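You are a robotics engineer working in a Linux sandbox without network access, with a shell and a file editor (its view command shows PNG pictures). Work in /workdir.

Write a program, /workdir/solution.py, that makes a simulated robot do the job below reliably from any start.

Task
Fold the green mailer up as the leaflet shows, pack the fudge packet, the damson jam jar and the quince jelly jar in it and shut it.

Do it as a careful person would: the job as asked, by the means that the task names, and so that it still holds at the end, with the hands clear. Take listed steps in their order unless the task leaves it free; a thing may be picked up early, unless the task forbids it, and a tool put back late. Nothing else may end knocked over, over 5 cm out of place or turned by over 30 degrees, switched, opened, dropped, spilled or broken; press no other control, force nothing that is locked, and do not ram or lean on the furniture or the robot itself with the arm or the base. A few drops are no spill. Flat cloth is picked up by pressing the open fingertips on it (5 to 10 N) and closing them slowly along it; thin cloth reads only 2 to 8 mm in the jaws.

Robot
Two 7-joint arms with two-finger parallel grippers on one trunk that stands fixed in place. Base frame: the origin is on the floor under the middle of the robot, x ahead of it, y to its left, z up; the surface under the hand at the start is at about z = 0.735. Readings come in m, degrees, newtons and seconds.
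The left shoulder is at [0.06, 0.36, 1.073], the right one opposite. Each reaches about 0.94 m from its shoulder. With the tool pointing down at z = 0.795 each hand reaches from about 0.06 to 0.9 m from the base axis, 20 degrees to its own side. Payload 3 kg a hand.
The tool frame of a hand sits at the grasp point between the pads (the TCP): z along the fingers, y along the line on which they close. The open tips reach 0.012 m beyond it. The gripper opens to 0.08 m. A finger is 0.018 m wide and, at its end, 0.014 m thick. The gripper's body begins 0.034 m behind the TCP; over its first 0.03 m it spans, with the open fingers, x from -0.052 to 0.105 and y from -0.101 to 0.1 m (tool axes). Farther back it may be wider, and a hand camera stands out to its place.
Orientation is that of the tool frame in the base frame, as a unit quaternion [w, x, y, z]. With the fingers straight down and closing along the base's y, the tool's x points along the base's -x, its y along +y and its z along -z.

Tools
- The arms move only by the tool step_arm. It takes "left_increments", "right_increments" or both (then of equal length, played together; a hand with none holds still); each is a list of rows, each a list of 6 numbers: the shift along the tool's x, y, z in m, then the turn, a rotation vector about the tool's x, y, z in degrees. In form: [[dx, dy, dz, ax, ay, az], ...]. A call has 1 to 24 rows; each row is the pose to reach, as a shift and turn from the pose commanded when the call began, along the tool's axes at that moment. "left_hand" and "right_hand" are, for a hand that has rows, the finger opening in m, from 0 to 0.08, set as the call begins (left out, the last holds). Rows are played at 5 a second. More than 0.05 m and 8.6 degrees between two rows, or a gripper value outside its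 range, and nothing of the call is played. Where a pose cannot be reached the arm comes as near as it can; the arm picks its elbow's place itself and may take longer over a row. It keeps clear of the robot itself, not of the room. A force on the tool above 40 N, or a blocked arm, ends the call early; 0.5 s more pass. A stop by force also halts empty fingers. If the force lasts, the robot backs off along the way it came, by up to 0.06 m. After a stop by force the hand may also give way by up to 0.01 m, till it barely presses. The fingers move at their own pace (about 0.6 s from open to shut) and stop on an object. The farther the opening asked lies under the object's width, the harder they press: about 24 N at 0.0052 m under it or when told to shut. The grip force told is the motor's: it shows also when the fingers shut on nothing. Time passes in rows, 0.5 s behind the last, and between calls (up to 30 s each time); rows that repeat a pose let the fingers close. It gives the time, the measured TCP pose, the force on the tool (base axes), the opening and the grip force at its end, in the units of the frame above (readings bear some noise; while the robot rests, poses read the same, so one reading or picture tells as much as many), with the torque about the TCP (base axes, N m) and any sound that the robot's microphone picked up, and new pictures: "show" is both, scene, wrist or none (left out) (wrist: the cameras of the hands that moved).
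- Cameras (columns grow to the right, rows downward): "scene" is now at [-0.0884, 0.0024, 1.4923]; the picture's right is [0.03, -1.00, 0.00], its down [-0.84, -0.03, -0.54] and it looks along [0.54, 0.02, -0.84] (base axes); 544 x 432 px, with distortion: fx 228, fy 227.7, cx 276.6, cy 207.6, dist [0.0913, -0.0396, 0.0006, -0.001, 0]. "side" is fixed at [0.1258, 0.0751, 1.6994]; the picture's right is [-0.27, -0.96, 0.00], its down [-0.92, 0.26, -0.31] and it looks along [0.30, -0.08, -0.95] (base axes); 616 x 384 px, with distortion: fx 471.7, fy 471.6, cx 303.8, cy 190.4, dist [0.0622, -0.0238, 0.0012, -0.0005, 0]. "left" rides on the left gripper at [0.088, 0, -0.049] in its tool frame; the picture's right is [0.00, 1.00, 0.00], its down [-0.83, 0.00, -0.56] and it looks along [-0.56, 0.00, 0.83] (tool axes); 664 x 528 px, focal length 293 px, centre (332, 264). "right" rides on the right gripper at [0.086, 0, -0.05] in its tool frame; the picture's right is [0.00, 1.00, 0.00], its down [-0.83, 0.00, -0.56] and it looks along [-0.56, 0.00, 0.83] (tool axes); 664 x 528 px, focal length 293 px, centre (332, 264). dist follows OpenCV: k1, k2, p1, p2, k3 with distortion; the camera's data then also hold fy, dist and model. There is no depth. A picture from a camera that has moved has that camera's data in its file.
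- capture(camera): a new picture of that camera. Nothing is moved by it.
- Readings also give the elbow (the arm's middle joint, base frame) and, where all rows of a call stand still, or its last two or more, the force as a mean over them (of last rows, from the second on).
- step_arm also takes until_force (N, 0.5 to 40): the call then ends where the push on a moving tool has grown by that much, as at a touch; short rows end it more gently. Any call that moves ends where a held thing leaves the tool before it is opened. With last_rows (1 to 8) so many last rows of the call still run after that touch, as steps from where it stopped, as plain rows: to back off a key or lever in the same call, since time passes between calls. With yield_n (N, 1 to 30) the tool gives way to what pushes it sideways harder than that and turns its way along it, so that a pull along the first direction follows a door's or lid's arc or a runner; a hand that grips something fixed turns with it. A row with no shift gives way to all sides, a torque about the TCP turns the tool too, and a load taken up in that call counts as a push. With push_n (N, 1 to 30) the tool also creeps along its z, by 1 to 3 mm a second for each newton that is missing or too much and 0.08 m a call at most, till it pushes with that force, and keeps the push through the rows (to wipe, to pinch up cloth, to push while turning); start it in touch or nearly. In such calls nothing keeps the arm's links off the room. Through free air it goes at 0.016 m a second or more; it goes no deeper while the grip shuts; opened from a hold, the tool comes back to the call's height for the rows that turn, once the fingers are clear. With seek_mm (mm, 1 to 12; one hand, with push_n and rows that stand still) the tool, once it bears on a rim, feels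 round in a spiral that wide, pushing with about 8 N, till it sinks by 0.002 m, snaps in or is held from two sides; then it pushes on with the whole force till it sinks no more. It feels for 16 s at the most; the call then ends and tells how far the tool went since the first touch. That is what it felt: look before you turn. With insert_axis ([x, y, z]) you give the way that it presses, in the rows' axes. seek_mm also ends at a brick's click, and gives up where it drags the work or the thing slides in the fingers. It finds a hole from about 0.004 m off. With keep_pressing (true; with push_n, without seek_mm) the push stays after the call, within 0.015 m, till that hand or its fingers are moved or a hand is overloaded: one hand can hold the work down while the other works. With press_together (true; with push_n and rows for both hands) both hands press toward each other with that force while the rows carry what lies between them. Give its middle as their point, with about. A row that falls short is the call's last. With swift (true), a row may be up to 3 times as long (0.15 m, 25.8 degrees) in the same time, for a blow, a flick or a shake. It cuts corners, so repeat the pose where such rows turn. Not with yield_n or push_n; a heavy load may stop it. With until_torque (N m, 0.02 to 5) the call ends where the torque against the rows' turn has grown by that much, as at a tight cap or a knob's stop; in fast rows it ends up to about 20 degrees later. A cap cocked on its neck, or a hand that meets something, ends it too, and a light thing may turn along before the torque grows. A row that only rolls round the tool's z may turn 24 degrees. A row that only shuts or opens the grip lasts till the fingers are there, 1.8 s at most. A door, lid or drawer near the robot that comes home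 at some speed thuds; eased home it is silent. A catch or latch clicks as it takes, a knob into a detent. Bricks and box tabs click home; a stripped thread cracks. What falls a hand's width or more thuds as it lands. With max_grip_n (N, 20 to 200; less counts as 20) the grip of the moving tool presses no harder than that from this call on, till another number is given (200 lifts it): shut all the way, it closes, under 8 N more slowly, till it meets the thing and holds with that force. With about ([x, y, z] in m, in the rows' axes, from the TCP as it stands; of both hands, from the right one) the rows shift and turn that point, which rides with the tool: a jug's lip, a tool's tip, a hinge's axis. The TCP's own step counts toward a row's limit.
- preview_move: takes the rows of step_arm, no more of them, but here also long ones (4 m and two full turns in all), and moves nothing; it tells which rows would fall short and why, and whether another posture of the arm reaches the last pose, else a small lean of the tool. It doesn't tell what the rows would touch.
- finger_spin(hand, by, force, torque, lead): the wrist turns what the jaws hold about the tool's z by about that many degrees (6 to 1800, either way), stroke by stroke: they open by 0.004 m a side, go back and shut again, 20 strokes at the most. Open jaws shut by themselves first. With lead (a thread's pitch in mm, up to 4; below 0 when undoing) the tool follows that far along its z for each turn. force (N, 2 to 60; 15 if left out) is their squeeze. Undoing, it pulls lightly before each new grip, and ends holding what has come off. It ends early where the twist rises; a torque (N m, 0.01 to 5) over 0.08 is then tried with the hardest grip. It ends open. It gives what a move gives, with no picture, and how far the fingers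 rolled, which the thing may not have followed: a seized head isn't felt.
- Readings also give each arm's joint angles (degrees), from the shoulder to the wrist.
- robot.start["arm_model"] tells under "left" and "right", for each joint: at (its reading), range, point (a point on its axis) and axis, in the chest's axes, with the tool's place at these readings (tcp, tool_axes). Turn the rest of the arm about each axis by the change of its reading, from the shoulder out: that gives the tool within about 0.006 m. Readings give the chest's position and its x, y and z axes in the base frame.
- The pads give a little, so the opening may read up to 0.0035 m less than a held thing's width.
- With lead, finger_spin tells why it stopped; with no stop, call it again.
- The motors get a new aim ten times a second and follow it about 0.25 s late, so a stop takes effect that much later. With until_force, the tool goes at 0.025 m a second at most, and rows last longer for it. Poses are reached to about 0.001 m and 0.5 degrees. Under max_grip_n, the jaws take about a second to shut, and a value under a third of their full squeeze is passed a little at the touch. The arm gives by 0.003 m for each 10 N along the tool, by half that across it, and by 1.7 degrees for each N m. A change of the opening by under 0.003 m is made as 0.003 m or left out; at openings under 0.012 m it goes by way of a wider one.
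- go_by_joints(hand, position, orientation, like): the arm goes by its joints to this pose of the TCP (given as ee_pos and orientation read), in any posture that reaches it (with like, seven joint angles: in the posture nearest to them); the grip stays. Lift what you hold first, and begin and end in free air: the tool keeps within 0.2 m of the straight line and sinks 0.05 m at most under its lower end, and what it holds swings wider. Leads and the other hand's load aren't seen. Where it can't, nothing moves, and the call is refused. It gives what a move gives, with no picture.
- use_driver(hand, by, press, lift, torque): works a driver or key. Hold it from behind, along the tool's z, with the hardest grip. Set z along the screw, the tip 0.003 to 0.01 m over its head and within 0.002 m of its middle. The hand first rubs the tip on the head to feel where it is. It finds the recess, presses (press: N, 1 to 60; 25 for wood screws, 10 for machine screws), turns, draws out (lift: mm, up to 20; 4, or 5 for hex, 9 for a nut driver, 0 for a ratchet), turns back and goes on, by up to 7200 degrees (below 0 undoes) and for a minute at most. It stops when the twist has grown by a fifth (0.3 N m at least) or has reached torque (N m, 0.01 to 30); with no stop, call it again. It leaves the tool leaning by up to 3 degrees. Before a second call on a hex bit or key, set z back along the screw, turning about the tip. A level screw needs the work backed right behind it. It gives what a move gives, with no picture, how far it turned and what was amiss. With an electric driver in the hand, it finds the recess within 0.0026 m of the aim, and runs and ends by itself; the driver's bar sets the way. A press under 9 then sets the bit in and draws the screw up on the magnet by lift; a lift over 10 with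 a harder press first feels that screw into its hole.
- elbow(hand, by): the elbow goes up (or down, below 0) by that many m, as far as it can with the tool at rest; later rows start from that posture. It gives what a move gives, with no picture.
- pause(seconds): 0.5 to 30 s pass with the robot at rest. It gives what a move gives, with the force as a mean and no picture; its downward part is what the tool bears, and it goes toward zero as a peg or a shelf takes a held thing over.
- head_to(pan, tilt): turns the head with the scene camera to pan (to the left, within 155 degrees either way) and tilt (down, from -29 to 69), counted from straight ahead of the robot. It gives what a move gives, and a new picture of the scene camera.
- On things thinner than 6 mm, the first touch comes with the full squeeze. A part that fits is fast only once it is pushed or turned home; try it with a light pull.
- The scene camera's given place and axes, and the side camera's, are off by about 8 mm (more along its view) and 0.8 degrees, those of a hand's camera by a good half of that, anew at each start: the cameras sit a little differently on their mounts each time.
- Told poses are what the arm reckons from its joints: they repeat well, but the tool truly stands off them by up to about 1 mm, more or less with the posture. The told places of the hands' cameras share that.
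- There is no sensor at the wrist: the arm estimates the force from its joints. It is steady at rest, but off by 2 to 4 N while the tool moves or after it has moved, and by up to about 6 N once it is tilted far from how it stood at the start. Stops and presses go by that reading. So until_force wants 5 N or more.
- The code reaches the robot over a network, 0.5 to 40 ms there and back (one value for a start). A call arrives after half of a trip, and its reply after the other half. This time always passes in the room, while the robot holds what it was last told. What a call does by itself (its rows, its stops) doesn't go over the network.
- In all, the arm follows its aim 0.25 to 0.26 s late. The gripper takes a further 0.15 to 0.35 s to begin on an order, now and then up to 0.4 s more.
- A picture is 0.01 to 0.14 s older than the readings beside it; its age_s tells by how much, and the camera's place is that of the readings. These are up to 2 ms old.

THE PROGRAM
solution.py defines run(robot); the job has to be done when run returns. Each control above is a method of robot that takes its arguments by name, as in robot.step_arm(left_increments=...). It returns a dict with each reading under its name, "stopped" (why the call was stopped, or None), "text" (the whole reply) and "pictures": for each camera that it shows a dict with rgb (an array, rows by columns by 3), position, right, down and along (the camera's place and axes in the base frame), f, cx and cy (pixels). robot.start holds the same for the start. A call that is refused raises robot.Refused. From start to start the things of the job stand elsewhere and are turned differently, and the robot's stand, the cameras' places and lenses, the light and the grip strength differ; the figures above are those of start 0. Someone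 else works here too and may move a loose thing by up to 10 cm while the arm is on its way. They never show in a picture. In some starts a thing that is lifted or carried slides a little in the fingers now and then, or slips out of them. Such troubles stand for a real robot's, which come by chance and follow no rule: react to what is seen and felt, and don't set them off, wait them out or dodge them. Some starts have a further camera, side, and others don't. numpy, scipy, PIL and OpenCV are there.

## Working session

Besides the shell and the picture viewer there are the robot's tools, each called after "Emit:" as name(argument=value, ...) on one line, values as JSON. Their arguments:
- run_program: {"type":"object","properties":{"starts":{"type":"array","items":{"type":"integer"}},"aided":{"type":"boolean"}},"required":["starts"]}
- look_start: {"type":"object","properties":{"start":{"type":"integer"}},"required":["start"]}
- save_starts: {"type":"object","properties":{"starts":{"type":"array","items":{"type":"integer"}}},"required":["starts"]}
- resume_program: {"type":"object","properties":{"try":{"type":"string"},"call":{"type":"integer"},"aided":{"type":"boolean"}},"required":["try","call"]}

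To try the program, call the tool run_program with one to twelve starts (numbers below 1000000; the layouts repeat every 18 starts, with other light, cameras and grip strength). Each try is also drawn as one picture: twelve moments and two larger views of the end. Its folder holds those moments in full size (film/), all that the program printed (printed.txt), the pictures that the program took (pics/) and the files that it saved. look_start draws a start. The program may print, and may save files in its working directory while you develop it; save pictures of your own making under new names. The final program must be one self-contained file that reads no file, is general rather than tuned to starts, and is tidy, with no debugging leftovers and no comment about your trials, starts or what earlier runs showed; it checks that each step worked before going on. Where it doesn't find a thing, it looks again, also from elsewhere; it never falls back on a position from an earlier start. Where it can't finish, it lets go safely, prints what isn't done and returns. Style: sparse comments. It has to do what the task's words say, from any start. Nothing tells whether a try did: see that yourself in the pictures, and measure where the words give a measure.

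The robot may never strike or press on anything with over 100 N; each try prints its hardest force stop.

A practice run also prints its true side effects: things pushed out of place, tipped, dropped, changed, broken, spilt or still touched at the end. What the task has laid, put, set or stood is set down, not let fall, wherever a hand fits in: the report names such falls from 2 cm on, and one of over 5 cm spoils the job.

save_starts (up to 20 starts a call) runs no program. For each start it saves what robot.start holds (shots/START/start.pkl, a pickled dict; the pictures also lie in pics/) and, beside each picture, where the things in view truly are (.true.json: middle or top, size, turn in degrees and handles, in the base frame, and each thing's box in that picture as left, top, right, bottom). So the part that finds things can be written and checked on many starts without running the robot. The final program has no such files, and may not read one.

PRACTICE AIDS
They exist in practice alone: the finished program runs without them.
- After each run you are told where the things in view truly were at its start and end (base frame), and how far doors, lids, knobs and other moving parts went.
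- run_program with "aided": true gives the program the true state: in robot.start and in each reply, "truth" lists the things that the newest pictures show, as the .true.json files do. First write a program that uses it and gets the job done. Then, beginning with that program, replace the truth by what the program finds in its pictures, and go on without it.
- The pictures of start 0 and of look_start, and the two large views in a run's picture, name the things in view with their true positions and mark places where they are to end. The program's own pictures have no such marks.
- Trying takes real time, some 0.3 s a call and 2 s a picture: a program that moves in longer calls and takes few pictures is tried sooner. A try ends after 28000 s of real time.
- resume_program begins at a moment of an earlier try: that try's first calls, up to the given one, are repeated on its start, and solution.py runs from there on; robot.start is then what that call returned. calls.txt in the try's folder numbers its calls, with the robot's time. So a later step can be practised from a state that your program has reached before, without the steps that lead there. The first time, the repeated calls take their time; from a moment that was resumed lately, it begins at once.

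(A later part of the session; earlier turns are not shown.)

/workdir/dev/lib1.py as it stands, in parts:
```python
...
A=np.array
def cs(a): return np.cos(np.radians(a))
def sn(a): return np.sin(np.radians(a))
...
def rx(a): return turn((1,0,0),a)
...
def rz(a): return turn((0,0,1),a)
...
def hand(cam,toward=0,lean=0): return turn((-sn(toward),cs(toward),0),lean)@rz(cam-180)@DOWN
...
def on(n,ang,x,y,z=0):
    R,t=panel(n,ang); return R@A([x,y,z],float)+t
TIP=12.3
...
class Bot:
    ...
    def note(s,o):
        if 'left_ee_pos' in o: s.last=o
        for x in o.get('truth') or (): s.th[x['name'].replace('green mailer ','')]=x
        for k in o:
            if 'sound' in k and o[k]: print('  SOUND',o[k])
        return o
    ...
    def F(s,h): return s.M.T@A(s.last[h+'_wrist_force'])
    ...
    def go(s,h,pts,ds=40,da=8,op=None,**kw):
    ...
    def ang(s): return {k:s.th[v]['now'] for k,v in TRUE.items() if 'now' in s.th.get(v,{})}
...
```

```bash
cd /workdir/dev; cat geo.py; cat kin.py; cat rect.py; cat mk.sh last.sh
```

```text
"""offline geometric model, box frame in mm"""
import numpy as np, mujoco, cv2, itertools
from lib1 import *
import kin
def box(x0,x1,y0,y1,z0,z1): return A(list(itertools.product((x0,x1),(y0,y1),(z0,z1))),float)
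def prism(poly): return A([(x,y,z) for x,y in poly for z in(-1.5,1.5)],float)
def rect(x0,x1,y0,y1): return [(x0,y0),(x1,y0),(x1,y1),(x0,y1)]
mir=lambda P,sx,sy=1:[(sx*x,sy*y) for x,y in P]
EAR=[(87.5,51),(132.5,51),(132.5,94),(105,110),(87.5,110)]
WING=[(80,115),(96,117),(112,126),(126,141),(133,157),(133,181),(80,199)]
FLAP=[(-74.5,206.6),(74.5,206.6),(74.5,245),(69,258),(56,263),(-56,263),(-69,258),(-74.5,245)]
# name: parent, hinge point, axis, outline
PAN={'base':(None,None,None,rect(-90.8,90.8,-49,49)),
 'front':('base',(0,-49),(-1,0),rect(-87.5,87.5,-112,-49)),
 'back':('base',(0,49),(1,0),rect(-87.5,87.5,49,112)),
 'lid':('back',(0,112),(1,0),rect(-80,80,112,206.6)),
 'flap':('lid',(0,206.6),(1,0),FLAP)}
for n,s in(('L',-1),('R',1)):
    PAN['fe'+n]=('front',(s*87.5,0),(0,-s),mir(EAR,s,-1)); PAN['be'+n]=('back',(s*87.5,0),(0,-s),mir(EAR,s))
    PAN['out'+n]=('base',(s*90.8,0),(0,-s),mir(rect(90.8,153.8,-50,50),s))
    PAN['top'+n]=('out'+n,(s*153.8,0),(0,-s),mir(rect(153.8,160.7,-49,49),s))
    PAN['in'+n]=('top'+n,(s*160.7,0),(0,-s),mir([(160.7,-45),(222,-42.5),(222,42.5),(160.7,45)],s))
    PAN['wing'+n]=('lid',(s*80,0),(0,-s),mir(WING,s))
def panels(ang):
    T={}
    for n,(par,h,ax,_) in PAN.items():
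        if par is None: T[n]=(np.eye(3),A([0,0,1.5])); continue
        Q=kin.rot(A([*ax,0.]),np.radians(ang.get(n,0))); h=A([*h,0.]); R,t=T[par]
        T[n]=(R@Q,t+R@(h-Q@h))
    return T
def pt(ang,n,x,y,z=0):
    R,t=panels(ang)[n]; return R@A([x,y,z],float)+t
def cyl(r,z0,z1,n=12): return A([(r*np.cos(a),r*np.sin(a),z) for a in np.arange(n)*2*np.pi/n for z in(z0,z1)])
HAND={'body':np.vstack([box(-20,20,-100,100,-34,-35),box(-22,22,-101,101,-45,-46),box(-32,32,-100,100,-80,-92),box(-30,30,-85,85,-99,-100)]),
 'plug':box(-52,-25,-17,17,-85,-40),'cam':box(72,108,-16,16,-75,-36),'arm':box(20,80,-9,9,-100,-55),'l7':cyl(45,-100,-262)}
def finger(s): return {'tip':box(-9,9,0,s*14,-6,12.3),'root':np.vstack([box(-9,9,0,s*14,-6,-5),box(-10.5,10.5,0,s*26,-33,-34)])}
PARTS={}
for n,v in PAN.items(): PARTS[n]=prism(v[3])
for h in('left','right'):
    for k,v in HAND.items(): PARTS[h[0]+'.'+k]=v
    for s,n in((1,'P'),(-1,'N')):
        for k,v in finger(s).items(): PARTS[h[0]+'.'+k+n]=v
CAPS={'l6':(50,80),'l6b':(42,88),'l5d':(42,20),'l5t':(30,140),'l5':(60,100),'l4':(60,120),'l3':(60,150),'l2':(62,120),'l1':(65,283)}
x='<mujoco><asset>'+''.join(f'<mesh name="{n}" vertex="{" ".join(map(str,(v/1000).ravel()))}"/>' for n,v in PARTS.items())+'</asset><worldbody>'
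x+=''.join(f'<body name="{n}" mocap="true"><geom name="{n}" type="mesh" mesh="{n}"/></body>' for n in PARTS)
x+=''.join(f'<body name="{h}.{n}" mocap="true"><geom name="{h}.{n}" type="capsule" size="{r/1000} {l/2000}"/></body>' for h in'lr' for n,(r,l) in CAPS.items())
M=mujoco.MjModel.from_xml_string(x+'</worldbody></mujoco>'); Dd=mujoco.MjData(M)
GID={M.geom(i).name:i for i in range(M.ngeom)}
POSE={}
_q=np.zeros(4)
def put(n,R,t):
    POSE[n]=(R,t); i=M.body_mocapid[M.geom_bodyid[GID[n]]]; Dd.mocap_pos[i]=t/1000; mujoco.mju_mat2Quat(_q,np.ascontiguousarray(R).ravel()); Dd.mocap_quat[i]=_q
def zframe(z):
    z=z/np.linalg.norm(z); x=np.cross(z,[0,0,1.] if abs(z[2])<.9 else [1.,0,0]); x/=np.linalg.norm(x); return A([x,np.cross(z,x),z]).T
from scipy.optimize import nnls
def hulldist(a,b):
    U,V=verts(a),verts(b); m=U.mean(0); U=U-m; V=V-m; w=1e4
    K=np.vstack([np.hstack([U.T,-V.T]),w*np.r_[np.ones(len(U)),np.zeros(len(V))],w*np.r_[np.zeros(len(U)),np.ones(len(V))]])
    return float(nnls(K,A([0,0,0,w,w]),maxiter=2000)[1])
class Scene:
    def __init__(s,cx=.48,cy=0,yaw=-90): s.c=A([cx,cy,.735]); s.M=rz(yaw); s.q={}; s.has=set(); s.box({})
    def box(s,ang):
        s.ang=dict(ang)
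        for n,(R,t) in panels(ang).items(): put(n,R,t)
    def hand(s,h,p,R,op=0):
        p=A(p,float); s.has.add(h)
        for k in HAND: put(h[0]+'.'+k,R,p)
        for g,n in((1,'P'),(-1,'N')):
            for k in('tip','root'): put(h[0]+'.'+k+n,R,p+R[:,1]*g*op/2)
    def arm(s,h,q):
        s.q[h]=q; p,R,P,X=kin.fk(h,q,True); P=(P-s.c)@s.M*1000; X=X@s.M*(A([1,1,1,1,1,-1,1]) if h=='left' else A([-1,1,-1,1,-1,1,-1]))[:,None]; W=P[5]; f=-X[4]; o=np.cross(X[5],X[6]); o*=np.sign(o@(P[6]-W)); u=-X[2]
        C={'l6':(W+30*X[5],X[5]),'l6b':(W+44*o,o),'l5d':(W+75*X[5],X[5]),'l5t':(W-130*f+78*X[5],f),'l5':(W-260*f,f),'l4':(P[3],X[3]),'l3':(P[1]+171*u,u),'l2':(P[1],X[1]),'l1':(P[1]+191*X[0],X[0])}
        for n,(c,z) in C.items(): put(h[0]+'.'+n,zframe(z),c)
    def world(s,p,R): return s.c+s.M@A(p,float)/1000,s.M@R
    def solve(s,h,p,R,op=0,q0=None,q3=None):
        s.hand(h,p,R,op); q,e=kin.ik(h,*s.world(p,R),s.q[h] if q0 is None else q0,q3=q3); s.arm(h,q); return q,e
    def parts(s,h,arm=True): return [n for n in POSE if n.startswith(h[0]+'.') and (arm or n[2:] not in CAPS)]
    def dist(s,As,Bs,far=60,skip=()):
        mujoco.mj_kinematics(M,Dd); best=(far,None,None); G=Dd.geom_xpos; rb=M.geom_rbound
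        for a in As:
            i=GID[a]
            for b in Bs:
                j=GID[b]
                if (a[2:],b) in skip: continue
                d=G[i]-G[j]
                if (d@d)**.5-rb[i]-rb[j]>best[0]/1000: continue
                d=mujoco.mj_geomDistance(M,Dd,i,j,far/1000,None)*1000
                if abs(d)<1e-4: d=hulldist(a,b)
                if d<best[0]-1e-6: best=(round(d,1),a,b)
        return best
    def table(s,As):
        best=(1e3,None)
        for a in As:
            R,t=POSE[a]
            if a[2:] in CAPS: r,l=CAPS[a[2:]]; z=t[2]-abs(R[2,2])*l/2-r+(400 if a[2:]=='l1' else 0)
            else: z=(PARTS[a]@R[2]).min()+t[2]
            if z<best[0]: best=(round(float(z),1),a)
        return best
def verts(n):
    R,t=POSE[n]
    if n[2:] in CAPS and n[1]=='.':
        r,l=CAPS[n[2:]]; v=np.vstack([cyl(r,-l/2,l/2),cyl(r*.7,-l/2-r*.7,l/2+r*.7),[[0,0,l/2+r],[0,0,-l/2-r]]])
    else: v=PARTS[n]
    return v@R.T+t
from scipy.spatial import ConvexHull
def render(az=-60,el=30,sc=1.3,ctr=(0,0,80),size=(520,460),names=None):
    f=-A([cs(el)*cs(az),cs(el)*sn(az),sn(el)]); r=A([-sn(az),cs(az),0]); u=np.cross(r,f); W,H=size
    im=np.full((H,W,3),235,np.uint8); zb=np.full((H,W),1e9); yy,xx=np.mgrid[:H,:W]
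    for n in names or POSE:
        v=verts(n)-A(ctr); P=np.c_[W/2+sc*v@r,H/2-sc*v@u,v@f]; hull=ConvexHull(v)
        col=A((70,160,70) if n in PAN else (200,140,110) if n[0]=='l' else (110,140,220))*(.55 if n[2:] in('cam','plug','arm') else 1)
        for tri,eq in zip(hull.simplices,hull.equations):
            if eq[:3]@f>-1e-3: continue
            T=P[tri]; x0,y0=np.maximum(T[:,:2].min(0).astype(int),0); x1,y1=np.minimum(T[:,:2].max(0).astype(int)+2,(W,H))
            if x1<=x0 or y1<=y0: continue
            m=np.zeros((y1-y0,x1-x0),np.uint8); cv2.fillConvexPoly(m,np.round((T[:,:2]-(x0,y0))*16).astype(np.int32),1,shift=4)
            c=np.linalg.lstsq(np.c_[T[:,:2],np.ones(3)],T[:,2],rcond=None)[0]; z=np.clip(c[0]*xx[y0:y1,x0:x1]+c[1]*yy[y0:y1,x0:x1]+c[2],T[:,2].min(),T[:,2].max())
            k=(m>0)&(z<zb[y0:y1,x0:x1]); zb[y0:y1,x0:x1][k]=z[k]; im[y0:y1,x0:x1][k]=col*(.7+.3*eq[:3]@A([.3,-.5,.81]))
    e=np.abs(cv2.Laplacian(np.minimum(zb,500),cv2.CV_64F))>5; im[e]//=2
    return im
def overlay(s,pic,names=None,up=2):
    from rect import load,proj
    c=load(pic); im=cv2.resize(c['bgr'],None,fx=up,fy=up,interpolation=cv2.INTER_CUBIC)
    for n in names or POSE:
        w=s.c+verts(n)@s.M.T/1000
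        if ((w-A(c['position']))@A(c['along'])).min()<.02: continue
        uv=(proj(c,w)+.5)*up-.5
        cv2.polylines(im,[cv2.convexHull(uv.astype(np.int32))],True,(0,255,255) if n in PAN else (0,0,255),1)
    return im
TIPS=('tipP','tipN','rootP','rootN')
def report(s,h,tag,touch=(),e=0):
    o='left' if h=='right' else 'right'
    sk={(t,n) for t in TIPS for n in touch}
    a=s.dist(s.parts(h),list(PAN),skip=sk); t=s.dist([h[0]+'.'+k for k in TIPS],touch) if touch else None
    b=s.dist(s.parts(h),s.parts(o),120) if o in s.has else None
    f=lambda r:'-' if r is None or r[1] is None else ' '.join(map(str,r))
    print(f'{tag}: q={s.q[h].round().astype(int)}{" IKERR" if e>1e-3 else ""} box[{f(a)}] touch[{f(t)}] arm[{f(b)}] table{s.table([n for n in s.parts(h) if n[2:] not in TIPS])} side {max(abs((s.c+verts(h[0]+'.'+k)@s.M.T/1000)[:,1]).max() for k in('l4','l5','l6','l7')):.2f}')
import numpy as np,pickle
from lib1 import *
ST=pickle.load(open('/workdir/shots/0/start.pkl','rb'))
LO=A([-164,-99,-164,6,-164,-33,-209.]);HI=A([164,99,164,174,164,179,119.])
def rot(ax,a):
    K=A([[0,-ax[2],ax[1]],[ax[2],0,-ax[0]],[-ax[1],ax[0],0]]); return np.eye(3)+np.sin(a)*K+(1-np.cos(a))*K@K
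MOD={h:{k:A(v,float) for k,v in ST['arm_model'][h].items()} for h in('left','right')}
def fk(h,q,full=False):
    m=MOD[h]; R=np.eye(3); t=A([0,0,1.073]); P=[];X=[]
    for i in range(7):
        ax=m['axis'][i]/np.linalg.norm(m['axis'][i]); p=R@m['point'][i]+t; a=R@ax; P.append(p);X.append(a)
        Q=rot(a,np.radians(q[i]-m['at'][i])); R=Q@R; t=Q@(t-p)+p
    p=R@m['tcp']+t; T=R@m['tool_axes'].T
    return (p,T,A(P),A(X)) if full else (p,T)
def ik(h,p,R,q0,it=60,q3=None):
    q=A(q0,float)
    for _ in range(it):
        c,T,P,X=fk(h,q,True)
        e=np.r_[p-c,.3*Rot.from_matrix(R@T.T).as_rotvec()]
        J=np.vstack([np.cross(X,c-P).T,.3*X.T])
        if q3 is not None: J[:,2]=0; q[2]=q3
        if np.linalg.norm(e)<2e-4: break
        d=np.degrees(J.T@np.linalg.solve(J@J.T+1e-4*np.eye(6),e)); d*=min(1,15/np.abs(d).max())
        q=np.clip(q+d,LO,HI)
    return q,np.linalg.norm(e)
if __name__=='__main__':
    for h,q in(('right',[36,25,8,147,-24,8,62]),('right',[-10,-80,127,150,93,34,-138]),('left',[24,46,15,101,7,53,-144])):
        p,T,P,X=fk(h,q,True); print(p.round(3),T.round(2).tolist(),P.round(3).tolist())
import json,cv2,numpy as np,sys
from lib1 import *
def load(f):
    c=json.load(open(f+'.json')); c['bgr']=cv2.imread(f+'.png'); return c
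def proj(c,P):
    d=P-A(c['position']); x=d@A(c['right']); y=d@A(c['down']); z=d@A(c['along'])
    x=x/z;y=y/z
    if 'dist' in c:
        k1,k2,p1,p2,k3=c['dist']; r=x*x+y*y; g=1+k1*r+k2*r*r+k3*r**3
        x,y=x*g+2*p1*x*y+p2*(r+2*x*x),y*g+p1*(r+2*y*y)+2*p2*x*y
    return np.stack([c['cx']+c['f']*x,c['cy']+c.get('fy',c['f'])*y],-1)
if __name__=='__main__':
    c=load('../runs/002_start2/pics/001_right')
    s=3
    X,Y=np.meshgrid(np.arange(-240,240,1/s),np.arange(280,-130,-1/s))
    P=A([.464,-.002,.738])+np.stack([X,Y,0*X],-1)/1000@rz(-85).T
    uv=proj(c,P).astype(np.float32)
    im=cv2.remap(c['bgr'],uv[...,0],uv[...,1],cv2.INTER_CUBIC)
    for x in range(-240,240,20):
        cv2.line(im,((x+240)*s,0),((x+240)*s,20),(0,0,0));cv2.putText(im,str(x),((x+240)*s,35),0,.45,(0,0,0))
        for y in range(-120,280,20): cv2.circle(im,((x+240)*s,(280-y)*s),1,(0,0,255),-1)
    for y in range(-120,280,20): cv2.putText(im,str(y),(0,(280-y)*s),0,.45,(0,0,0))
    cv2.imwrite('/tmp/a.png',im)
#!/bin/bash
cd /workdir/dev; cat "$@" > ../solution.py
#!/bin/bash
d=$(ls -d /workdir/runs/* | tail -1); echo $d; cat $d/printed.txt
```

```bash
cd /workdir/dev; for f in e8.py e9.py e10.py e11.py; do echo "### $f"; cat $f; done; cat t2.py | head -60
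```

```text
### e8.py
def run(robot):
    b=Bot(robot); b.frame()
    D=rz(-90)@DOWN
    H=rx(-20)@D; D=rz(90)@DOWN
    b.note(robot.go_by_joints(hand='right',position=list(b.w(-30,-125,150)),orientation=matq(b.o(D)),like=[18,45,8,104,-12,31,-144])); b.sync('right')
    b.go(left=[(b.w(30,70,150),b.o(H))],right=[(b.w(-30,-125,17),None)],lh=0.05,rh=0)
    b.hold('left',-10,36,None,.05,30,z=5); b.say('hold',['left'])
    b.go(right=[(b.w(-30,-125,8),None)],ds=.0005,until_force=5,tag='table')
    z0=b.loc('right')[2]-12.3
    def at(R,E,x,y,z): return (b.w(x,y,z+z0)-b.o(R)@A(E)/1000,b.o(R))
    Ex=(9,0,12.3) if (D@A([1,0,0]))[1]>0 else (-9,0,12.3)
    V=[('slow',D,Ex,0,0,1,5,0),('fast',D,Ex,0,0,5,5,0),('corot',D,Ex,1,0,1,5,0),('ramp',D,Ex,-1,0,1,5,0),('pad',rx(4)@DOWN,(0,-40,12.3),0,0.8,1,6,.08)]
    for name,R,E,co,h,st,pre,op in V:
        b.go(right=[at(R,E,-30,-120,35)],rh=op)
        b.go(right=[at(R,E,-30,-117,h+3),at(R,E,-30,-116,h+1)],ds=.004)
        b.go(right=[at(R,E,-30,-113,h-.2),at(R,E,-30,-112+pre,h-3)],ds=.001)
        def tip(): return (b.M.T@(b.pose('right')[0]+b.pose('right')[1]@A(E)/1000-b.c)*1000-[0,0,z0]).round(1)[1:]
        print(name,'start',tip(),(b.M.T@b.F('right')).round(1)[1:])
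        for a0,a1 in(((0,4),(4,7),(7,10),(10,15),(15,20),(20,30),(30,45)) if st<4 else ((0,30),)):
            b.go(right=[at(rx(-a*co)@R,E,-30,-49-(63-pre)*cs(a),h-2.5+(63-pre)*sn(a)) for a in np.arange(a0+st,a1+.1,st)])
            f=b.M.T@b.F('right'); b.cap('left'); print('  ',a1,tip(),f[1:].round(1),b.th['front wall']['now'],b.th['green mailer']['tilt'])
            if f[1]>-2.5: break
        b.go(right=[at(R,E,-30,-125,30)],ds=.004); brief(b,'left','front wall')
        if b.th['front wall']['now']>5: break
### e9.py
def run(robot):
    b=Bot(robot); b.c=A([.506,-.042,.735]); b.M=rz(88)
    b.cap('left'); b.frame()
    D=rz(90)@DOWN; E=(-9,0,12.3)
    def at(R,x,y,z): return (b.w(x,y,z)-b.o(R)@A(E)/1000,b.o(R))
    def ang():
        b.cap('left'); return b.th['front wall']['now']
    R=rx(12)@D
    def Q(a,r=45): return at(R,-30,-49-r*cs(a)-1.5*sn(a),1.5+r*sn(a)-1.5*cs(a))
    print(ang()); b.note(robot.pause(seconds=20)); print('after 20 s',ang())
    for top,dw,st in ((120,0,2),(120,20,2),(120,0,10),(100,20,2),(128,3,2)):
        b.go(right=[Q(a) for a in np.arange(50,top+1,5)]); print(top,ang(),(b.M.T@b.F('right')).round(1),end=' ')
        if dw: b.note(robot.pause(seconds=dw)); print('dwell',ang(),(b.M.T@b.F('right')).round(1),end=' ')
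        b.go(right=[Q(a) for a in np.arange(top,89,-st)]); print('at 90',ang(),end=' ')
        b.go(right=[Q(a) for a in np.arange(90,49,-st)]); print('released',ang(),end=' ')
        b.note(robot.pause(seconds=10)); print('10 s',ang())
### e10.py
def run(robot):
    b=Bot(robot); b.c=A([.507,-.044,.735]); b.M=rz(86.5)
    def wall(a,x=65,lean=20,h=45,up=0):
        R=rx(90-a)@hand(0,0,lean); return on('front',{'front':a},x,-49-h)+[0,0,up],R
    R=hand(90)
    b.go('right',[([-68,0,87],R)],ds=8,op=52); b.look('open','right')
    for op,z in((52,50),(40,37),(28,27),(17,23),(11,23),(0,23)):
        b.go('right',[([min(-93.5+op/2,0) if op>11 else -87.3,0,z+TIP],R)]*3,ds=5,op=op); b.say('p','right'); b.look('  ','right')
    b.grip('right',30); b.look('let go','right')
    b.grip('right',0)
    for a in(76,82,88,92):
        b.go('left',[wall(a,up=-2)],ds=2,da=2); b.say('w','left'); b.look('  ','right')
    b.grip('right',30); b.look('let go','right'); b.grip('left',50); b.look('let go','right')
    b.by('left',[0,0,80]); b.by('right',[0,0,80]); b.go('right',[([-40,-80,160],hand(90,270,20))]); b.look('end','right','left')
### e11.py
def tab(b,n='L'):
    a=b.ang(); o=a['out'+n]; t=o+a['top'+n]; i=t+a['in'+n]
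    return f"tabX={90.83+63.02*cs(o)+6.78*cs(t)+63.9*cs(i):.2f} z={1.5+63.02*sn(o)+6.78*sn(t)+63.9*sn(i):.2f} top={a['top'+n]} out={o} front={a['front']} c={(b.M.T@(A(b.th['green mailer']['centre'])-b.c)*1000).round()} {b.th['green mailer']['yaw']}"
def run(robot):
    b=Bot(robot); b.c=A([.507,-.044,.735]); b.M=rz(86.5); b.brave=1
    R=hand(90); X=-86.3
    def st(t): b.note(robot.capture(camera='right')); print(t,tab(b),b.pose('right')[0].round(1),b.F('right').round(1),b.last['right_opening'],b.last['right_grip_force'])
    b.go('right',[([X,0,25+TIP],R)]*5,op=14); st('14')
    w=9
    while w<26:
        w+=2; o=b.go('right',[([X,0,25+TIP],hand(90+w))],da=1)
        if o['right_grip_force']>4.5: break
    st(w)
    b.grip('left',40); b.by('left',[30,0,80]); st('H off')
    b.go('right',[([X,0,15+TIP],hand(90+w))],ds=1); st('press')
    for i in range(3):
        o=b.go('right',[([X,0,15+TIP],R)],da=1)
        if not o['stopped']: break
    st('untwist')
    for x,z in((X+1,12),(X+2.5,10),(X+4,8)):
        o=b.go('right',[([x,0,z+TIP],R)],ds=.5); st('in')
        if 'click' in o['text']: break
    b.by('right',[0,0,10]); b.grip('right',30); b.go('right',[([-87,0,100],R)],ds=10); st('off')
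from geo import *
s=Scene(.508,-.045,87); ang={'front':71,'feL':70}; s.box(ang)
def wall(a,x,lean,h=45):
    R=rx(90-a)@hand(0,0,lean); return on('front',{'front':a},x,-49-h),R
q,e=s.solve('left',*wall(71,65,20),3,q0=[-22,66,57,101,-35,51,-45]); report(s,'left','grasp',['front'],e)
for q3 in(10,):
  q0=[10,46,q3,140,70,33,-30]
  for o,t,l in ((20,5,40),(40,10,40),(60,12,35),(90,15,20),(90,30,10),(90,45,5)):
    ang.update(outL=o,topL=t,inL=t,feL=max(70,o)); s.box(ang); R=hand(90,180,l)
    q,e=s.solve('right',*press(R,'inL',ang,-197,5),0,q0=q0,q3=q3 if o==20 else None); q0=q; report(s,'right',f'side{o},{t}',['inL'],e)
```

View /workdir/start0/pics/000_scene.png

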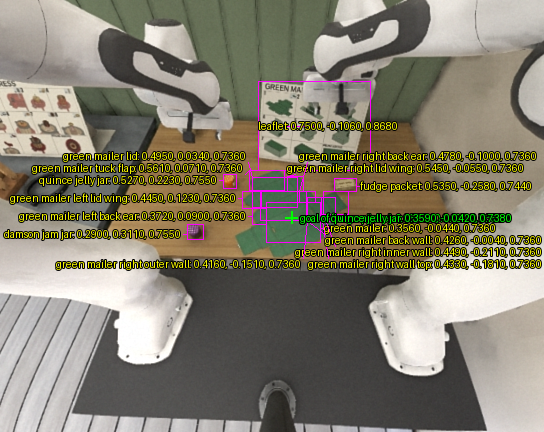

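View /workdir/runs/038_start13/film.png

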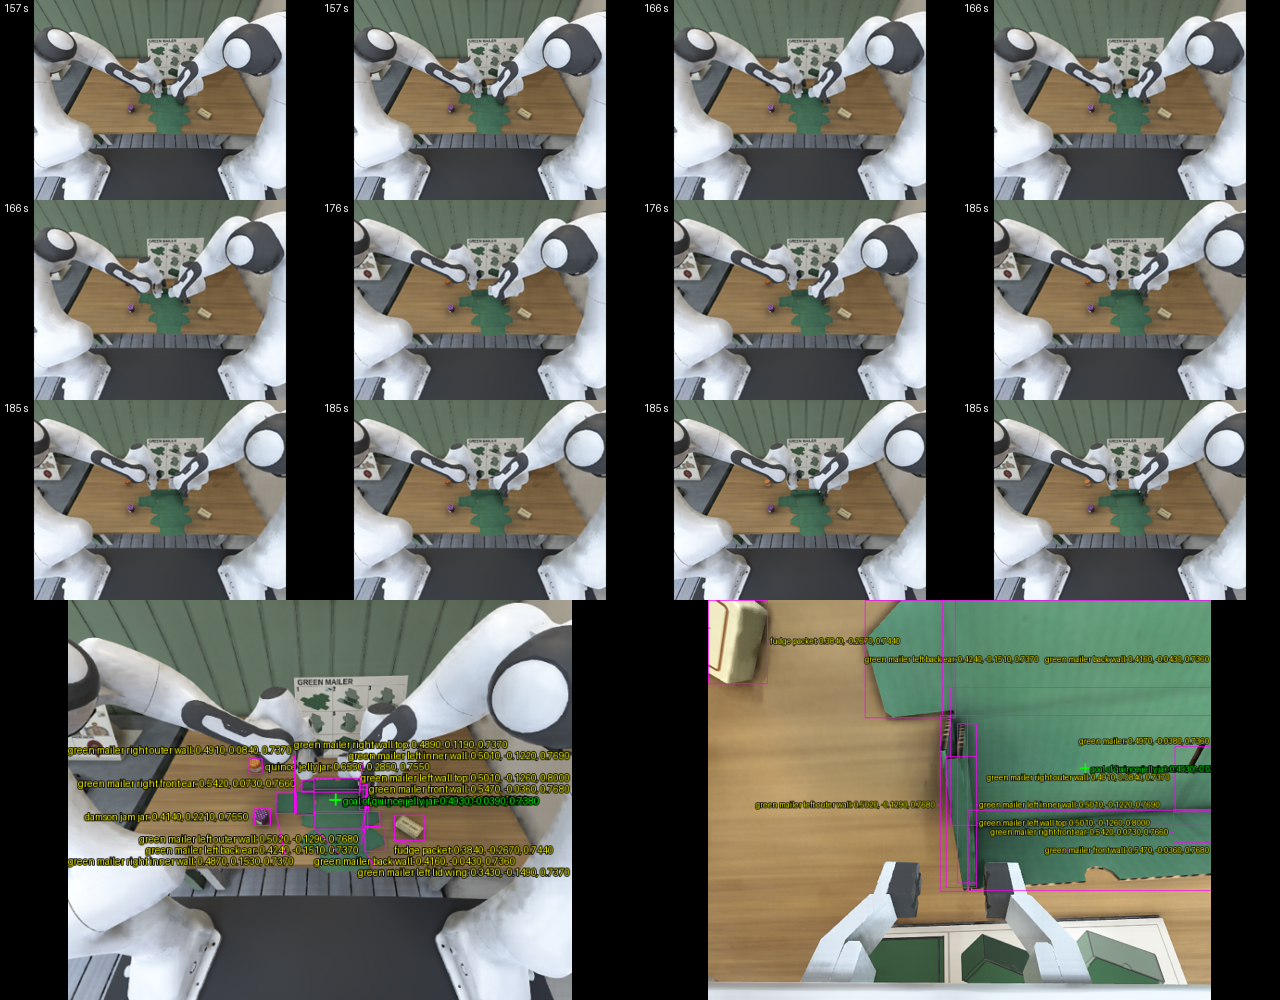

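```bash
cd /workdir/runs; for d in 027* 028* 029* 030* 031* 032* 038*; do echo "## $d"; cut -c1-190 $d/printed.txt | grep -v "^  MSG" | tail -22; done
```

```text
## 027_start13
open front=92.6 feL=89.4 beL=1.4 outL=88.9 topL=65.8 inL=19.8 | base [0. 0. 1.] 86.0 0 
STOP stopped in row 3 (right hand): the force on the tool passed its limit at 47 N (the readings are from after the stop); th
p r p=[-86.    0.2  35.3] err=[1.3 0.2 0. ] F=[ 0.7 -1.5 -0.1] o=12.6 q=[ 32  27  -4 136   5  17  27]
   front=91.3 feL=89.4 beL=1.4 outL=89.8 topL=70.0 inL=107.1 | base [ 1. -1.  2.] 87.0 0 
['stopped', 'text', 'time', 'left_ee_pos', 'left_orientation', 'left_wrist_force', 'left_mean force', 'left_moment', 'left_opening', 'left_grip_force', 'left_joint angles', 'left_elbow', 'ri
p r p=[-86.3  -0.2  34.1] err=[ 1.  -0.2  0.8] F=[ 1.1 -1.   2. ] o=12.6 q=[ 32  27  -4 136   5  17  27]
   front=91.3 feL=89.4 beL=1.4 outL=89.8 topL=69.9 inL=107.8 | base [ 1. -1.  1.] 87.0 0 
p r p=[-86.1  -0.4  34. ] err=[ 1.2 -0.4  2.7] F=[-0.4  0.2  5.5] o=12.6 q=[ 32  27  -4 136   5  17  27]
   front=91.3 feL=89.4 beL=1.4 outL=89.8 topL=69.9 inL=107.8 | base [ 1. -1.  1.] 87.0 0 
p r p=[-86.   -0.5  33.9] err=[ 1.3 -0.5  4.1] F=[-1.4 -0.4 10.1] o=12.6 q=[ 32  27  -3 136   5  17  27]
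   front=91.3 feL=89.4 beL=1.4 outL=89.8 topL=70.1 inL=107.5 | base [ 1. -1.  1.] 87.0 0 
p r p=[-86.   -0.5  33.9] err=[ 1.3 -0.5  5.6] F=[-1.8  0.6 12.3] o=12.6 q=[ 32  27  -3 136   6  17  27]
   front=91.3 feL=89.4 beL=1.4 outL=89.8 topL=70.4 inL=107.1 | base [ 1. -1.  1.] 87.0 0 
p r p=[-86.   -0.5  33.9] err=[ 1.3 -0.5  7.1] F=[-0.7  2.1 17.1] o=12.6 q=[ 32  27  -3 136   6  17  27]
   front=91.3 feL=89.4 beL=1.4 outL=89.8 topL=70.4 inL=107.1 | base [ 1. -1.  1.] 87.0 0 
p r p=[-85.9  -0.4  33.8] err=[ 1.4 -0.4  8.5] F=[-3.6  3.1 20.1] o=12.5 q=[ 32  27  -3 136   6  16  27]
   front=91.3 feL=89.4 beL=1.4 outL=89.8 topL=70.4 inL=107.1 | base [ 1. -1.  1.] 87.0 0 
STOP stopped in row 1 (right hand): the force on the tool passed its limit at 40 N (the readings are from after the stop); th
p r p=[-86.2  -0.3  34.1] err=[0. 0. 0.] F=[-0.1  0.2  1.2] o=9.1 q=[ 32  27  -3 136   5  16  27]
   front=91.3 feL=89.5 beL=1.4 outL=90.0 topL=69.4 inL=110.7 | base [ 1. -1.  2.] 87.0 0 
let go front=91.4 feL=89.3 beL=1.4 outL=87.2 topL=57.0 inL=91.1 | base [ 1. -1.  2.] 87.0 0 
let go front=90.4 feL=89.2 beL=1.4 outL=87.0 topL=55.9 inL=90.6 | base [ 0. -1.  2.] 87.0 0 
## 028_start13
STOP stopped in row 5 (right hand): the force on the tool passed its limit at 47 N (the readings are from after the stop); th
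STOP stopped in row 5 (right hand): the force on the tool passed its limit at 50 N (the readings are from after the stop); th
STOP stopped in row 5 (right hand): the force on the tool passed its limit at 48 N (the readings are from after the stop); th
p r p=[-79.   -6.8  76.7] err=[0. 0. 0.] F=[-2.6 -1.5  6.7] o=12.3 q=[ 33  21  -5 136   4  22  29]
   front=91.3 feL=89.5 beL=1.4 outL=90.0 topL=68.8 inL=54.0 | base [ 5. -4.  2.] 87.0 0 
STOP stopped in row 9 (right hand): the force on the tool passed its limit at 41 N (the readings are from after the stop); th
p r p=[-79.7  -6.6  76.5] err=[0. 0. 0.] F=[-2.2 -0.7  6.6] o=11.9 q=[ 33  21  -5 136   4  22  29]
   front=91.3 feL=89.5 beL=1.4 outL=89.7 topL=70.2 inL=53.6 | base [ 5. -3.  2.] 87.0 0 
STOP stopped in row 7 (right hand): the force on the tool passed its limit at 41 N (the readings are from after the stop); th
p r p=[-79.8  -7.8  76.5] err=[0. 0. 0.] F=[-2.5  1.   7.9] o=11.7 q=[ 32  21  -4 136   4  22  28]
   front=91.3 feL=89.4 beL=1.4 outL=89.6 topL=71.3 inL=52.4 | base [ 5. -4.  2.] 87.0 0 
STOP stopped in row 9 (right hand): the force on the tool passed its limit at 42 N (the readings are from after the stop); th
p r p=[-80.3  -7.7  76.7] err=[0. 0. 0.] F=[-2.9  1.   5.6] o=11.6 q=[ 32  21  -4 136   4  21  28]
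   front=91.3 feL=89.4 beL=1.4 outL=89.4 topL=72.2 inL=50.5 | base [ 5. -4.  2.] 87.0 0 
STOP stopped in row 7 (right hand): the force on the tool passed its limit at 41 N (the readings are from after the stop); th
p r p=[-79.8  -8.9  76.9] err=[0. 0. 0.] F=[-1.7  0.7  6.3] o=14.4 q=[ 32  21  -4 136   4  22  28]
   front=91.3 feL=89.4 beL=1.4 outL=88.6 topL=72.3 inL=44.5 | base [ 5. -5.  2.] 88.0 0 
STOP stopped in row 9 (right hand): the force on the tool passed its limit at 42 N (the readings are from after the stop); th
p r p=[-80.1  -9.8  76.9] err=[0. 0. 0.] F=[-2.6  2.2  6.5] o=12.2 q=[ 32  21  -4 136   4  22  28]
   front=91.3 feL=89.4 beL=1.4 outL=89.1 topL=73.7 inL=45.5 | base [ 5. -5.  2.] 88.0 0 
STOP stopped in row 7 (right hand): the force on the tool passed its limit at 43 N (the readings are from after the stop); th
let go front=91.4 feL=89.3 beL=1.4 outL=88.4 topL=61.0 inL=38.6 | base [ 5. -5.  2.] 87.0 0 
## 029_start13
STOP stopped in row 5 (right hand): the held thing left the tool; the commanded pose is now the
p r p=[-86.2   0.   38.4] err=[0.3 0.  0.1] F=[ 0.9  0.7 -1.2] o=9.9 q=[ 32  26  -4 136   5  18  27]
   front=91.3 feL=89.5 outL=89.9 topL=69.4 inL=109.7 | base [1. 1. 2.] 87.0 0 
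p r p=[-86.3  -0.2  34.1] err=[ 0.2 -0.2  0.8] F=[-0.9  1.1  3. ] o=9.8 q=[ 32  27  -4 136   5  18  27]
   front=91.3 feL=89.5 outL=90.0 topL=69.0 inL=110.4 | base [1. 1. 2.] 87.0 0 
p r p=[-86.1  -0.5  34. ] err=[ 0.4 -0.5  3.7] F=[-1.6  2.8  9.6] o=9.9 q=[ 32  27  -4 136   5  17  27]
   front=91.3 feL=89.5 outL=89.9 topL=69.3 inL=110.0 | base [1. 1. 2.] 87.0 0 
p r p=[-86.   -0.6  33.9] err=[ 0.5 -0.6  6.6] F=[-3.4  3.4 17.6] o=10.0 q=[ 32  27  -4 136   5  17  27]
   front=91.3 feL=89.5 outL=89.9 topL=70.0 inL=109.1 | base [1. 1. 2.] 87.0 0 
p r p=[-86.   -0.6  33.8] err=[ 0.5 -0.6  9.5] F=[-4.   4.6 21.9] o=10.1 q=[ 32  27  -3 136   5  17  27]
   front=91.3 feL=89.5 outL=89.8 topL=70.8 inL=108.2 | base [1. 1. 1.] 87.0 0 
p r p=[-85.9  -0.6  33.7] err=[ 0.6 -0.6 12.4] F=[-3.3  6.6 29. ] o=10.2 q=[ 32  27  -3 136   5  17  27]
   front=91.3 feL=89.5 outL=89.8 topL=71.5 inL=107.6 | base [1. 1. 2.] 87.0 0 
let go front=91.4 feL=89.3 outL=87.3 topL=64.9 inL=83.4 | base [1. 1. 2.] 87.0 0 
## 030_start13
0 r p=[-86.2   0.2  38.1] err=[0. 0. 0.] F=[ 0.9  0.7 -1.2] o=9.9 q=[ 32  26  -4 136   5  18  27]
   front=91.3 feL=89.5 outL=89.9 topL=69.4 inL=109.7 | base [1. 1. 2.] 87.0 0 
g r p=[-86.5   0.2  36.6] err=[0.  0.2 0.3] F=[1.5 0.8 1.2] o=9.2 q=[ 32  26  -4 136   5  17  27]
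   front=91.3 feL=89.5 outL=90.0 topL=69.0 inL=111.0 | base [1. 1. 2.] 87.0 0 
p r p=[-86.4   0.1  36.6] err=[0.1 0.1 5.3] F=[-1.3  4.3 12.2] o=9.2 q=[ 32  26  -4 136   5  17  27]
   front=91.3 feL=89.5 outL=90.0 topL=68.9 inL=111.2 | base [1. 1. 1.] 87.0 0 
p r p=[-86.5  -0.2  35. ] err=[ 0.  -0.2  7.7] F=[-3.1  5.1 20.6] o=9.3 q=[ 32  27  -4 136   5  17  27]
   front=91.3 feL=89.5 outL=90.0 topL=68.8 inL=111.2 | base [1. 1. 1.] 87.0 0 
p r p=[-86.4  -0.6  34.2] err=[ 0.1 -0.6  9.9] F=[-3.7  6.8 24.3] o=9.3 q=[ 32  27  -4 136   5  17  27]
   front=91.3 feL=89.5 outL=90.0 topL=69.1 inL=111.0 | base [1. 1. 2.] 87.0 0 
p r p=[-86.4  -0.9  34. ] err=[ 0.1 -0.9 12.7] F=[-4.9  6.3 31.3] o=9.3 q=[ 32  27  -4 136   5  17  27]
   front=91.3 feL=89.5 outL=89.9 topL=70.1 inL=110.0 | base [1. 1. 2.] 87.0 0 
let go front=91.3 feL=89.3 outL=87.6 topL=66.0 inL=84.8 | base [1. 1. 2.] 87.0 0 
## 031_start13
0 front=70.7 feL=89.3 beL=1.4 outL=89.6 topL=71.9 inL=107.1 | base [ 0. -1.  2.] 87.0 0 
up front=70.7 feL=89.3 beL=1.4 outL=89.6 topL=71.9 inL=107.1 | base [ 0. -2.  2.] 87.0 0 
view front=70.8 feL=89.3 beL=1.4? outL=89.6 topL=71.9 inL=107.1 | base [ 0. -2.  2.] 87.0 0 
p r p=[-86.9  -0.1  79.8] err=[ 0.1 -0.1  1.5] F=[-1.8  0.5  5.1] o=0.0 q=[ 32  20  -4 138   4  23  28]
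   front=70.8 feL=89.2 beL=1.4 outL=89.5 topL=74.2 inL=104.9 | base [ 0. -2.  1.] 87.0 0 
p r p=[-86.9  -0.1  79.3] err=[ 0.1 -0.1  4. ] F=[-3.1  2.1 10.2] o=0.0 q=[ 32  20  -4 137   4  23  28]
   front=70.7 feL=89.2 beL=1.4 outL=89.4 topL=77.7 inL=101.5 | base [ 0. -2.  1.] 87.0 0 
p r p=[-86.6   0.   78.9] err=[0.4 0.  6.6] F=[-3.3  4.4 17.5] o=0.0 q=[ 32  20  -4 137   4  23  28]
   front=70.6 feL=89.4 beL=1.4 outL=89.4 topL=80.2 inL=99.1 | base [ 0. -2.  1.] 87.0 0 
p r p=[-86.3  -0.1  78.8] err=[ 0.7 -0.1  9.5] F=[-3.7  6.  22.5] o=0.0 q=[ 32  20  -4 137   4  23  28]
   front=70.5 feL=90.0 beL=1.4 outL=89.6 topL=80.7 inL=98.5 | base [ 0. -2.  2.] 87.0 0 
p r p=[-86.2  -0.1  78.6] err=[ 0.8 -0.1 12.3] F=[-5.2  8.4 29.8] o=0.0 q=[ 32  20  -4 137   4  23  28]
   front=70.4 feL=90.1 beL=1.4 outL=89.6 topL=81.7 inL=97.6 | base [ 0. -2.  1.] 87.0 0 
STOP stopped in row 6 (right hand): the force on the tool passed its limit at 40 N (the reading
p r p=[-85.9  -1.5  78.9] err=[0. 0. 0.] F=[-0.6 -1.   1. ] o=5.8 q=[ 32  20  -4 137   4  23  28]
   front=70.2 feL=89.1 beL=1.4 outL=89.3 topL=82.0 inL=97.3 | base [ 0. -1.  2.] 87.0 0 
view front=70.2 feL=89.1 beL=1.4? outL=89.3 topL=81.2 inL=98.1 | base [ 0. -2.  2.] 87.0 0 
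## 032_start13
0 tabX=80.45 z=3.10 top=70.2 out=89.7 op 13.3 0.7 [ 1.8  0.3 -0.4] [-0.18, 0.03, 0.1]
4 tabX=81.22 z=3.03 top=70.4 out=89.7 op 13.4 1.3 [ 1.3 -0.2 -0.5] [-0.02, 0.03, 0.04]
6 tabX=81.78 z=3.02 top=70.1 out=89.8 op 13.4 1.5 [ 0.8 -0.7 -0.9] [0.04, 0.02, 0.04]
7 tabX=82.02 z=3.03 top=69.9 out=89.8 op 13.4 0.8 [ 0.7 -0.6  0. ] [0.07, 0.03, 0.02]
8 tabX=82.36 z=3.04 top=69.7 out=89.8 op 13.4 0.8 [0.4 0.1 0.2] [0.1, -0.03, 0.01]
9 tabX=82.36 z=3.04 top=69.7 out=89.8 op 13.4 1.2 [ 0.2 -0.4  0. ] [0.11, -0.03, 0.01]
10 tabX=82.81 z=3.02 top=69.6 out=89.9 op 13.4 0.7 [ 0.1 -0.8  0.4] [0.17, 0.04, 0.02]
11 tabX=83.83 z=3.05 top=69.1 out=89.9 op 13.2 2.3 [-1.3  0.   0.3] [0.12, -0.01, 0.0]
12 tabX=84.28 z=3.05 top=69.0 out=90.0 op 13.3 3.3 [-1.1  0.4  0. ] [0.1, 0.0, 0.03]
13 tabX=84.51 z=3.07 top=68.8 out=90.0 op 13.4 3.2 [-0.6  0.2  0. ] [0.08, 0.02, 0.02]
14 tabX=84.51 z=3.08 top=68.7 out=90.0 op 13.8 4.2 [-0.4  0.6  0. ] [0.04, 0.0, -0.01]
16 tabX=84.52 z=3.10 top=68.5 out=90.0 op 14.1 5.7 [-0.6  0.1 -0.2] [0.01, 0.01, -0.14]
STOP stopped in row 11 (right hand): the held thing left the tool; the commanded pose is now th
back front=91.3 feL=89.5 outL=90.0 topL=68.3 inL=111.4 | base [1. 1. 2.] 87.0 0 
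tabX=84.20 z=3.13 top=68.3 out=90.0
let go front=91.3 feL=89.3 outL=88.2 topL=66.4 inL=90.1 | base [1. 1. 2.] 87.0 0 
tabX=59.38 z=9.63 top=66.4 out=88.2
## 038_start13
14 tabX=79.89 z=3.13 top=70.3 out=89.7 front=91.3 c=[1. 1. 2.] 87.0 [-86.4  -0.2  37.6] [ 2.   0.4 -0.4] 0.0142 0.2
17 tabX=84.51 z=3.08 top=68.7 out=90.0 front=91.3 c=[1. 1. 2.] 87.0 [-86.2  -0.4  37.5] [-0.9 -0.2 -0.5] 0.0146 6.7
STOP stopped in row 1 (right hand): the held thing left the tool; the commanded pose is now the
H off tabX=83.62 z=3.09 top=68.7 out=90.0 front=91.3 c=[ 0. 11.  2.] 93.0 [-86.2  -0.5  37.3] [-1.  -0.5 -0.5] 0.0132 1.4
press tabX=83.34 z=2.95 top=70.1 out=89.9 front=91.3 c=[ 0. 11.  1.] 94.0 [-86.4  -0.9  34. ] [-3.8  5.  15.8] 0.0133 1.9
untwist tabX=83.37 z=0.70 top=89.9 out=89.5 front=87.9 c=[ 0. 11.  2.] 93.0 [-85.6  -1.4  31.9] [-2.   2.1  8.9] 0.0133 1.7
in tabX=83.26 z=0.65 top=90.1 out=89.7 front=88.0 c=[ 0. 10.  1.] 93.0 [-85.3  -1.5  31.8] [-4.3  4.6 16.3] 0.0135 3.2
in tabX=83.28 z=0.56 top=90.1 out=90.4 front=88.0 c=[ 0. 10.  1.] 93.0 [-84.5  -1.4  31.8] [-7.8  5.9 21.7] 0.014 4.3
in tabX=83.28 z=0.55 top=90.2 out=90.4 front=88.0 c=[2. 9. 1.] 93.0 [-82.5  -2.   31.7] [-9.1  4.7 25.8] 0.014 4.9
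off tabX=83.26 z=0.67 top=90.2 out=89.5 front=88.0 c=[ 5. 10.  1.] 93.0 [-87.5   0.1  99.7] [ 0.5 -1.5 -0.5] 0.0299 0.1
```

```bash
cd /workdir/dev; cat > e12.py <<'E'
def tab(b,n='L'):
    a=b.ang(); o=a['out'+n]; t=o+a['top'+n]; i=t+a['in'+n]
    return f"tabX={90.83+63.02*cs(o)+6.78*cs(t)+63.9*cs(i):.1f} z={1.5+63.02*sn(o)+6.78*sn(t)+63.9*sn(i):.1f} top={a['top'+n]} out={o} front={a['front']} ear={a['fe'+n]} tilt={b.th['green mailer']['tilt']}"
def run(robot):
    b=Bot(robot); b.c=A([.507,-.044,.735]); b.M=rz(86.5); b.brave=1
    R=hand(90); X=-86.3
    def wall(a,x=65,lean=20,h=45,up=0):
        R=rx(90-a)@hand(0,0,lean); return on('front',{'front':a},x,-49-h)+[0,0,up],R
    def st(t): b.note(robot.capture(camera='right')); print(t,tab(b),b.F('left').round(),b.F('right').round(),b.last['right_grip_force'])
    st('0')
    for op in (18,12):
        b.go('right',[([X,0,25+TIP],R)]*5,op=op); st(op)
        for a in (85,80,75,70,62,70,75,80,85,91):
            b.go('left',[wall(a)],ds=1,da=1); st(a)
E
./mk.sh lib1.py e12.py
```

```text
(no output)
```

Emit:
resume_program(try="029_start13", call=115, aided=true)

```text
start 13: the program crashed; ended at 160 s after 1 calls; force stops 0; side effects: treat box front is still touched; treat box left side is still touched; treat box left inner is still touched; picture: runs/039_start13/film.png
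truly, at the start (base frame, m): green mailer middle [0.506, -0.042, 0.736], turned 88.0 degrees; fudge packet middle [0.384, -0.267, 0.744], turned -131.0 degrees; green mailer inside top [0.502, -0.042, 0.738], turned 88.0 degrees; damson jam jar middle [0.414, 0.221, 0.755], turned -154.0 degrees; quince jelly jar middle [0.655, 0.285, 0.755], turned -75.0 degrees; green mailer left wall top middle [0.5, -0.2, 0.736], turned to -0.0 degrees (shut 90.0, open 0.0); green mailer left outer wall middle [0.501, -0.165, 0.736], turned to -0.0 degrees (shut 90.0, open 0.0); green mailer left inner wall middle [0.499, -0.234, 0.736], turned to -0.0 degrees (shut 90.0, open 0.0); green mailer left front ear middle [0.581, -0.154, 0.736], turned to -0.0 degrees (shut 90.0, open 0.0); green mailer right inner wall middle [0.513, 0.149, 0.736], turned to -0.0 degrees (shut 90.0, open 0.0); green mailer left back ear middle [0.423, -0.148, 0.736], turned to 0.0 degrees (shut 90.0, open 0.0); green mailer right wall top middle [0.512, 0.115, 0.736], turned to -0.0 degrees (shut 90.0, open 0.0); green mailer front wall middle [0.586, -0.045, 0.736], turned to 0.0 degrees (shut 90.0, open 0.0); green mailer right outer wall middle [0.51, 0.08, 0.736], turned to -0.0 degrees (shut 90.0, open 0.0); green mailer back wall middle [0.425, -0.04, 0.736], turned to -0.0 degrees (shut 90.0, open 0.0); green mailer left lid wing middle [0.343, -0.139, 0.736], turned to 0.0 degrees (shut 90.0, open 0.0)
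truly, at the end (base frame, m): green mailer middle [0.505, -0.043, 0.737], turned 87.0 degrees; fudge packet middle [0.384, -0.267, 0.744], turned -131.0 degrees; green mailer inside top [0.501, -0.043, 0.738], turned 87.0 degrees; damson jam jar middle [0.414, 0.221, 0.755], turned -154.0 degrees; quince jelly jar middle [0.655, 0.285, 0.755], turned -75.0 degrees; green mailer left inner wall middle [0.5, -0.121, 0.772], turned to 95.4 degrees (shut 90.0, open 0.0); green mailer left outer wall middle [0.5, -0.134, 0.768], turned to 89.1 degrees (shut 90.0, open 0.0); green mailer left wall top middle [0.5, -0.131, 0.801], turned to 72.6 degrees (shut 90.0, open 0.0); green mailer right front ear middle [0.56, 0.063, 0.767], turned to -0.9 degrees (shut 90.0, open 0.0); green mailer front wall middle [0.553, -0.046, 0.768], turned to 91.3 degrees (shut 90.0, open 0.0); green mailer right outer wall middle [0.512, 0.079, 0.737], turned to 0.8 degrees (shut 90.0, open 0.0); green mailer left back ear middle [0.42, -0.147, 0.737], turned to 1.2 degrees (shut 90.0, open 0.0); green mailer right wall top middle [0.515, 0.114, 0.737], turned to -0.0 degrees (shut 90.0, open 0.0); green mailer back wall middle [0.425, -0.038, 0.737], turned to 0.1 degrees (shut 90.0, open 0.0); green mailer right back ear middle [0.433, 0.07, 0.737], turned to 0.2 degrees (shut 90.0, open 0.0); green mailer right inner wall middle [0.517, 0.148, 0.738], turned to -0.0 degrees (shut 90.0, open 0.0)
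truly, parts that move: green mailer left wall top turns from 90 (shut) to 0 (open) degrees: -0 at the start, -0 to 72.6 on the way, 72.6 at the end; green mailer left outer wall turns from 90 (shut) to 0 (open) degrees: -0 at the start, -0 to 89.1 on the way, 89.1 at the end; green mailer left inner wall turns from 90 (shut) to 0 (open) degrees: -0 at the start, -0 to 95.4 on the way, 95.4 at the end; green mailer left front ear turns from 90 (shut) to 0 (open) degrees: -0 at the start, -0 to -0 on the way, -0 at the end; green mailer right inner wall turns from 90 (shut) to 0 (open) degrees: -0 at the start, -0 to -0 on the way, -0 at the end; green mailer left back ear turns from 90 (shut) to 0 (open) degrees: 0 at the start, 0 to 1.2 on the way, 1.2 at the end; green mailer right wall top turns from 90 (shut) to 0 (open) degrees: -0 at the start, -0 to -0 on the way, -0 at the end; green mailer front wall turns from 90 (shut) to 0 (open) degrees: 0 at the start, 0 to 91.3 on the way, 91.3 at the end
Traceback (most recent call last):
  File "solution.py", line 107, in run
    st('0')
    ~~^^^^^
  File "solution.py", line 106, in st
    def st(t): b.note(robot.capture(camera='right')); print(t,tab(b),b.F('left').round(),b.F('right').round(),b.last['right_grip_force'])
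                                                              ~~~^^^
  File "solution.py", line 100, in tab
    return f"tabX={90.83+63.02*cs(o)+6.78*cs(t)+63.9*cs(i):.1f} z={1.5+63.02*sn(o)+6.78*sn(t)+63.9*sn(i):.1f} top={a['top'+n]} out={o} front={a['front']} ear={a['fe'+n]} tilt={b.th['green mailer']['tilt']}"
                                                                                                                                                               ~^^^^^^^^
KeyError: 'feL'
```

```bash
cd /workdir/dev; sed -i "s/a\['fe'+n\]/a.get('fe'+n)/" e12.py; ./mk.sh lib1.py e12.py
```

```text
(no output)
```

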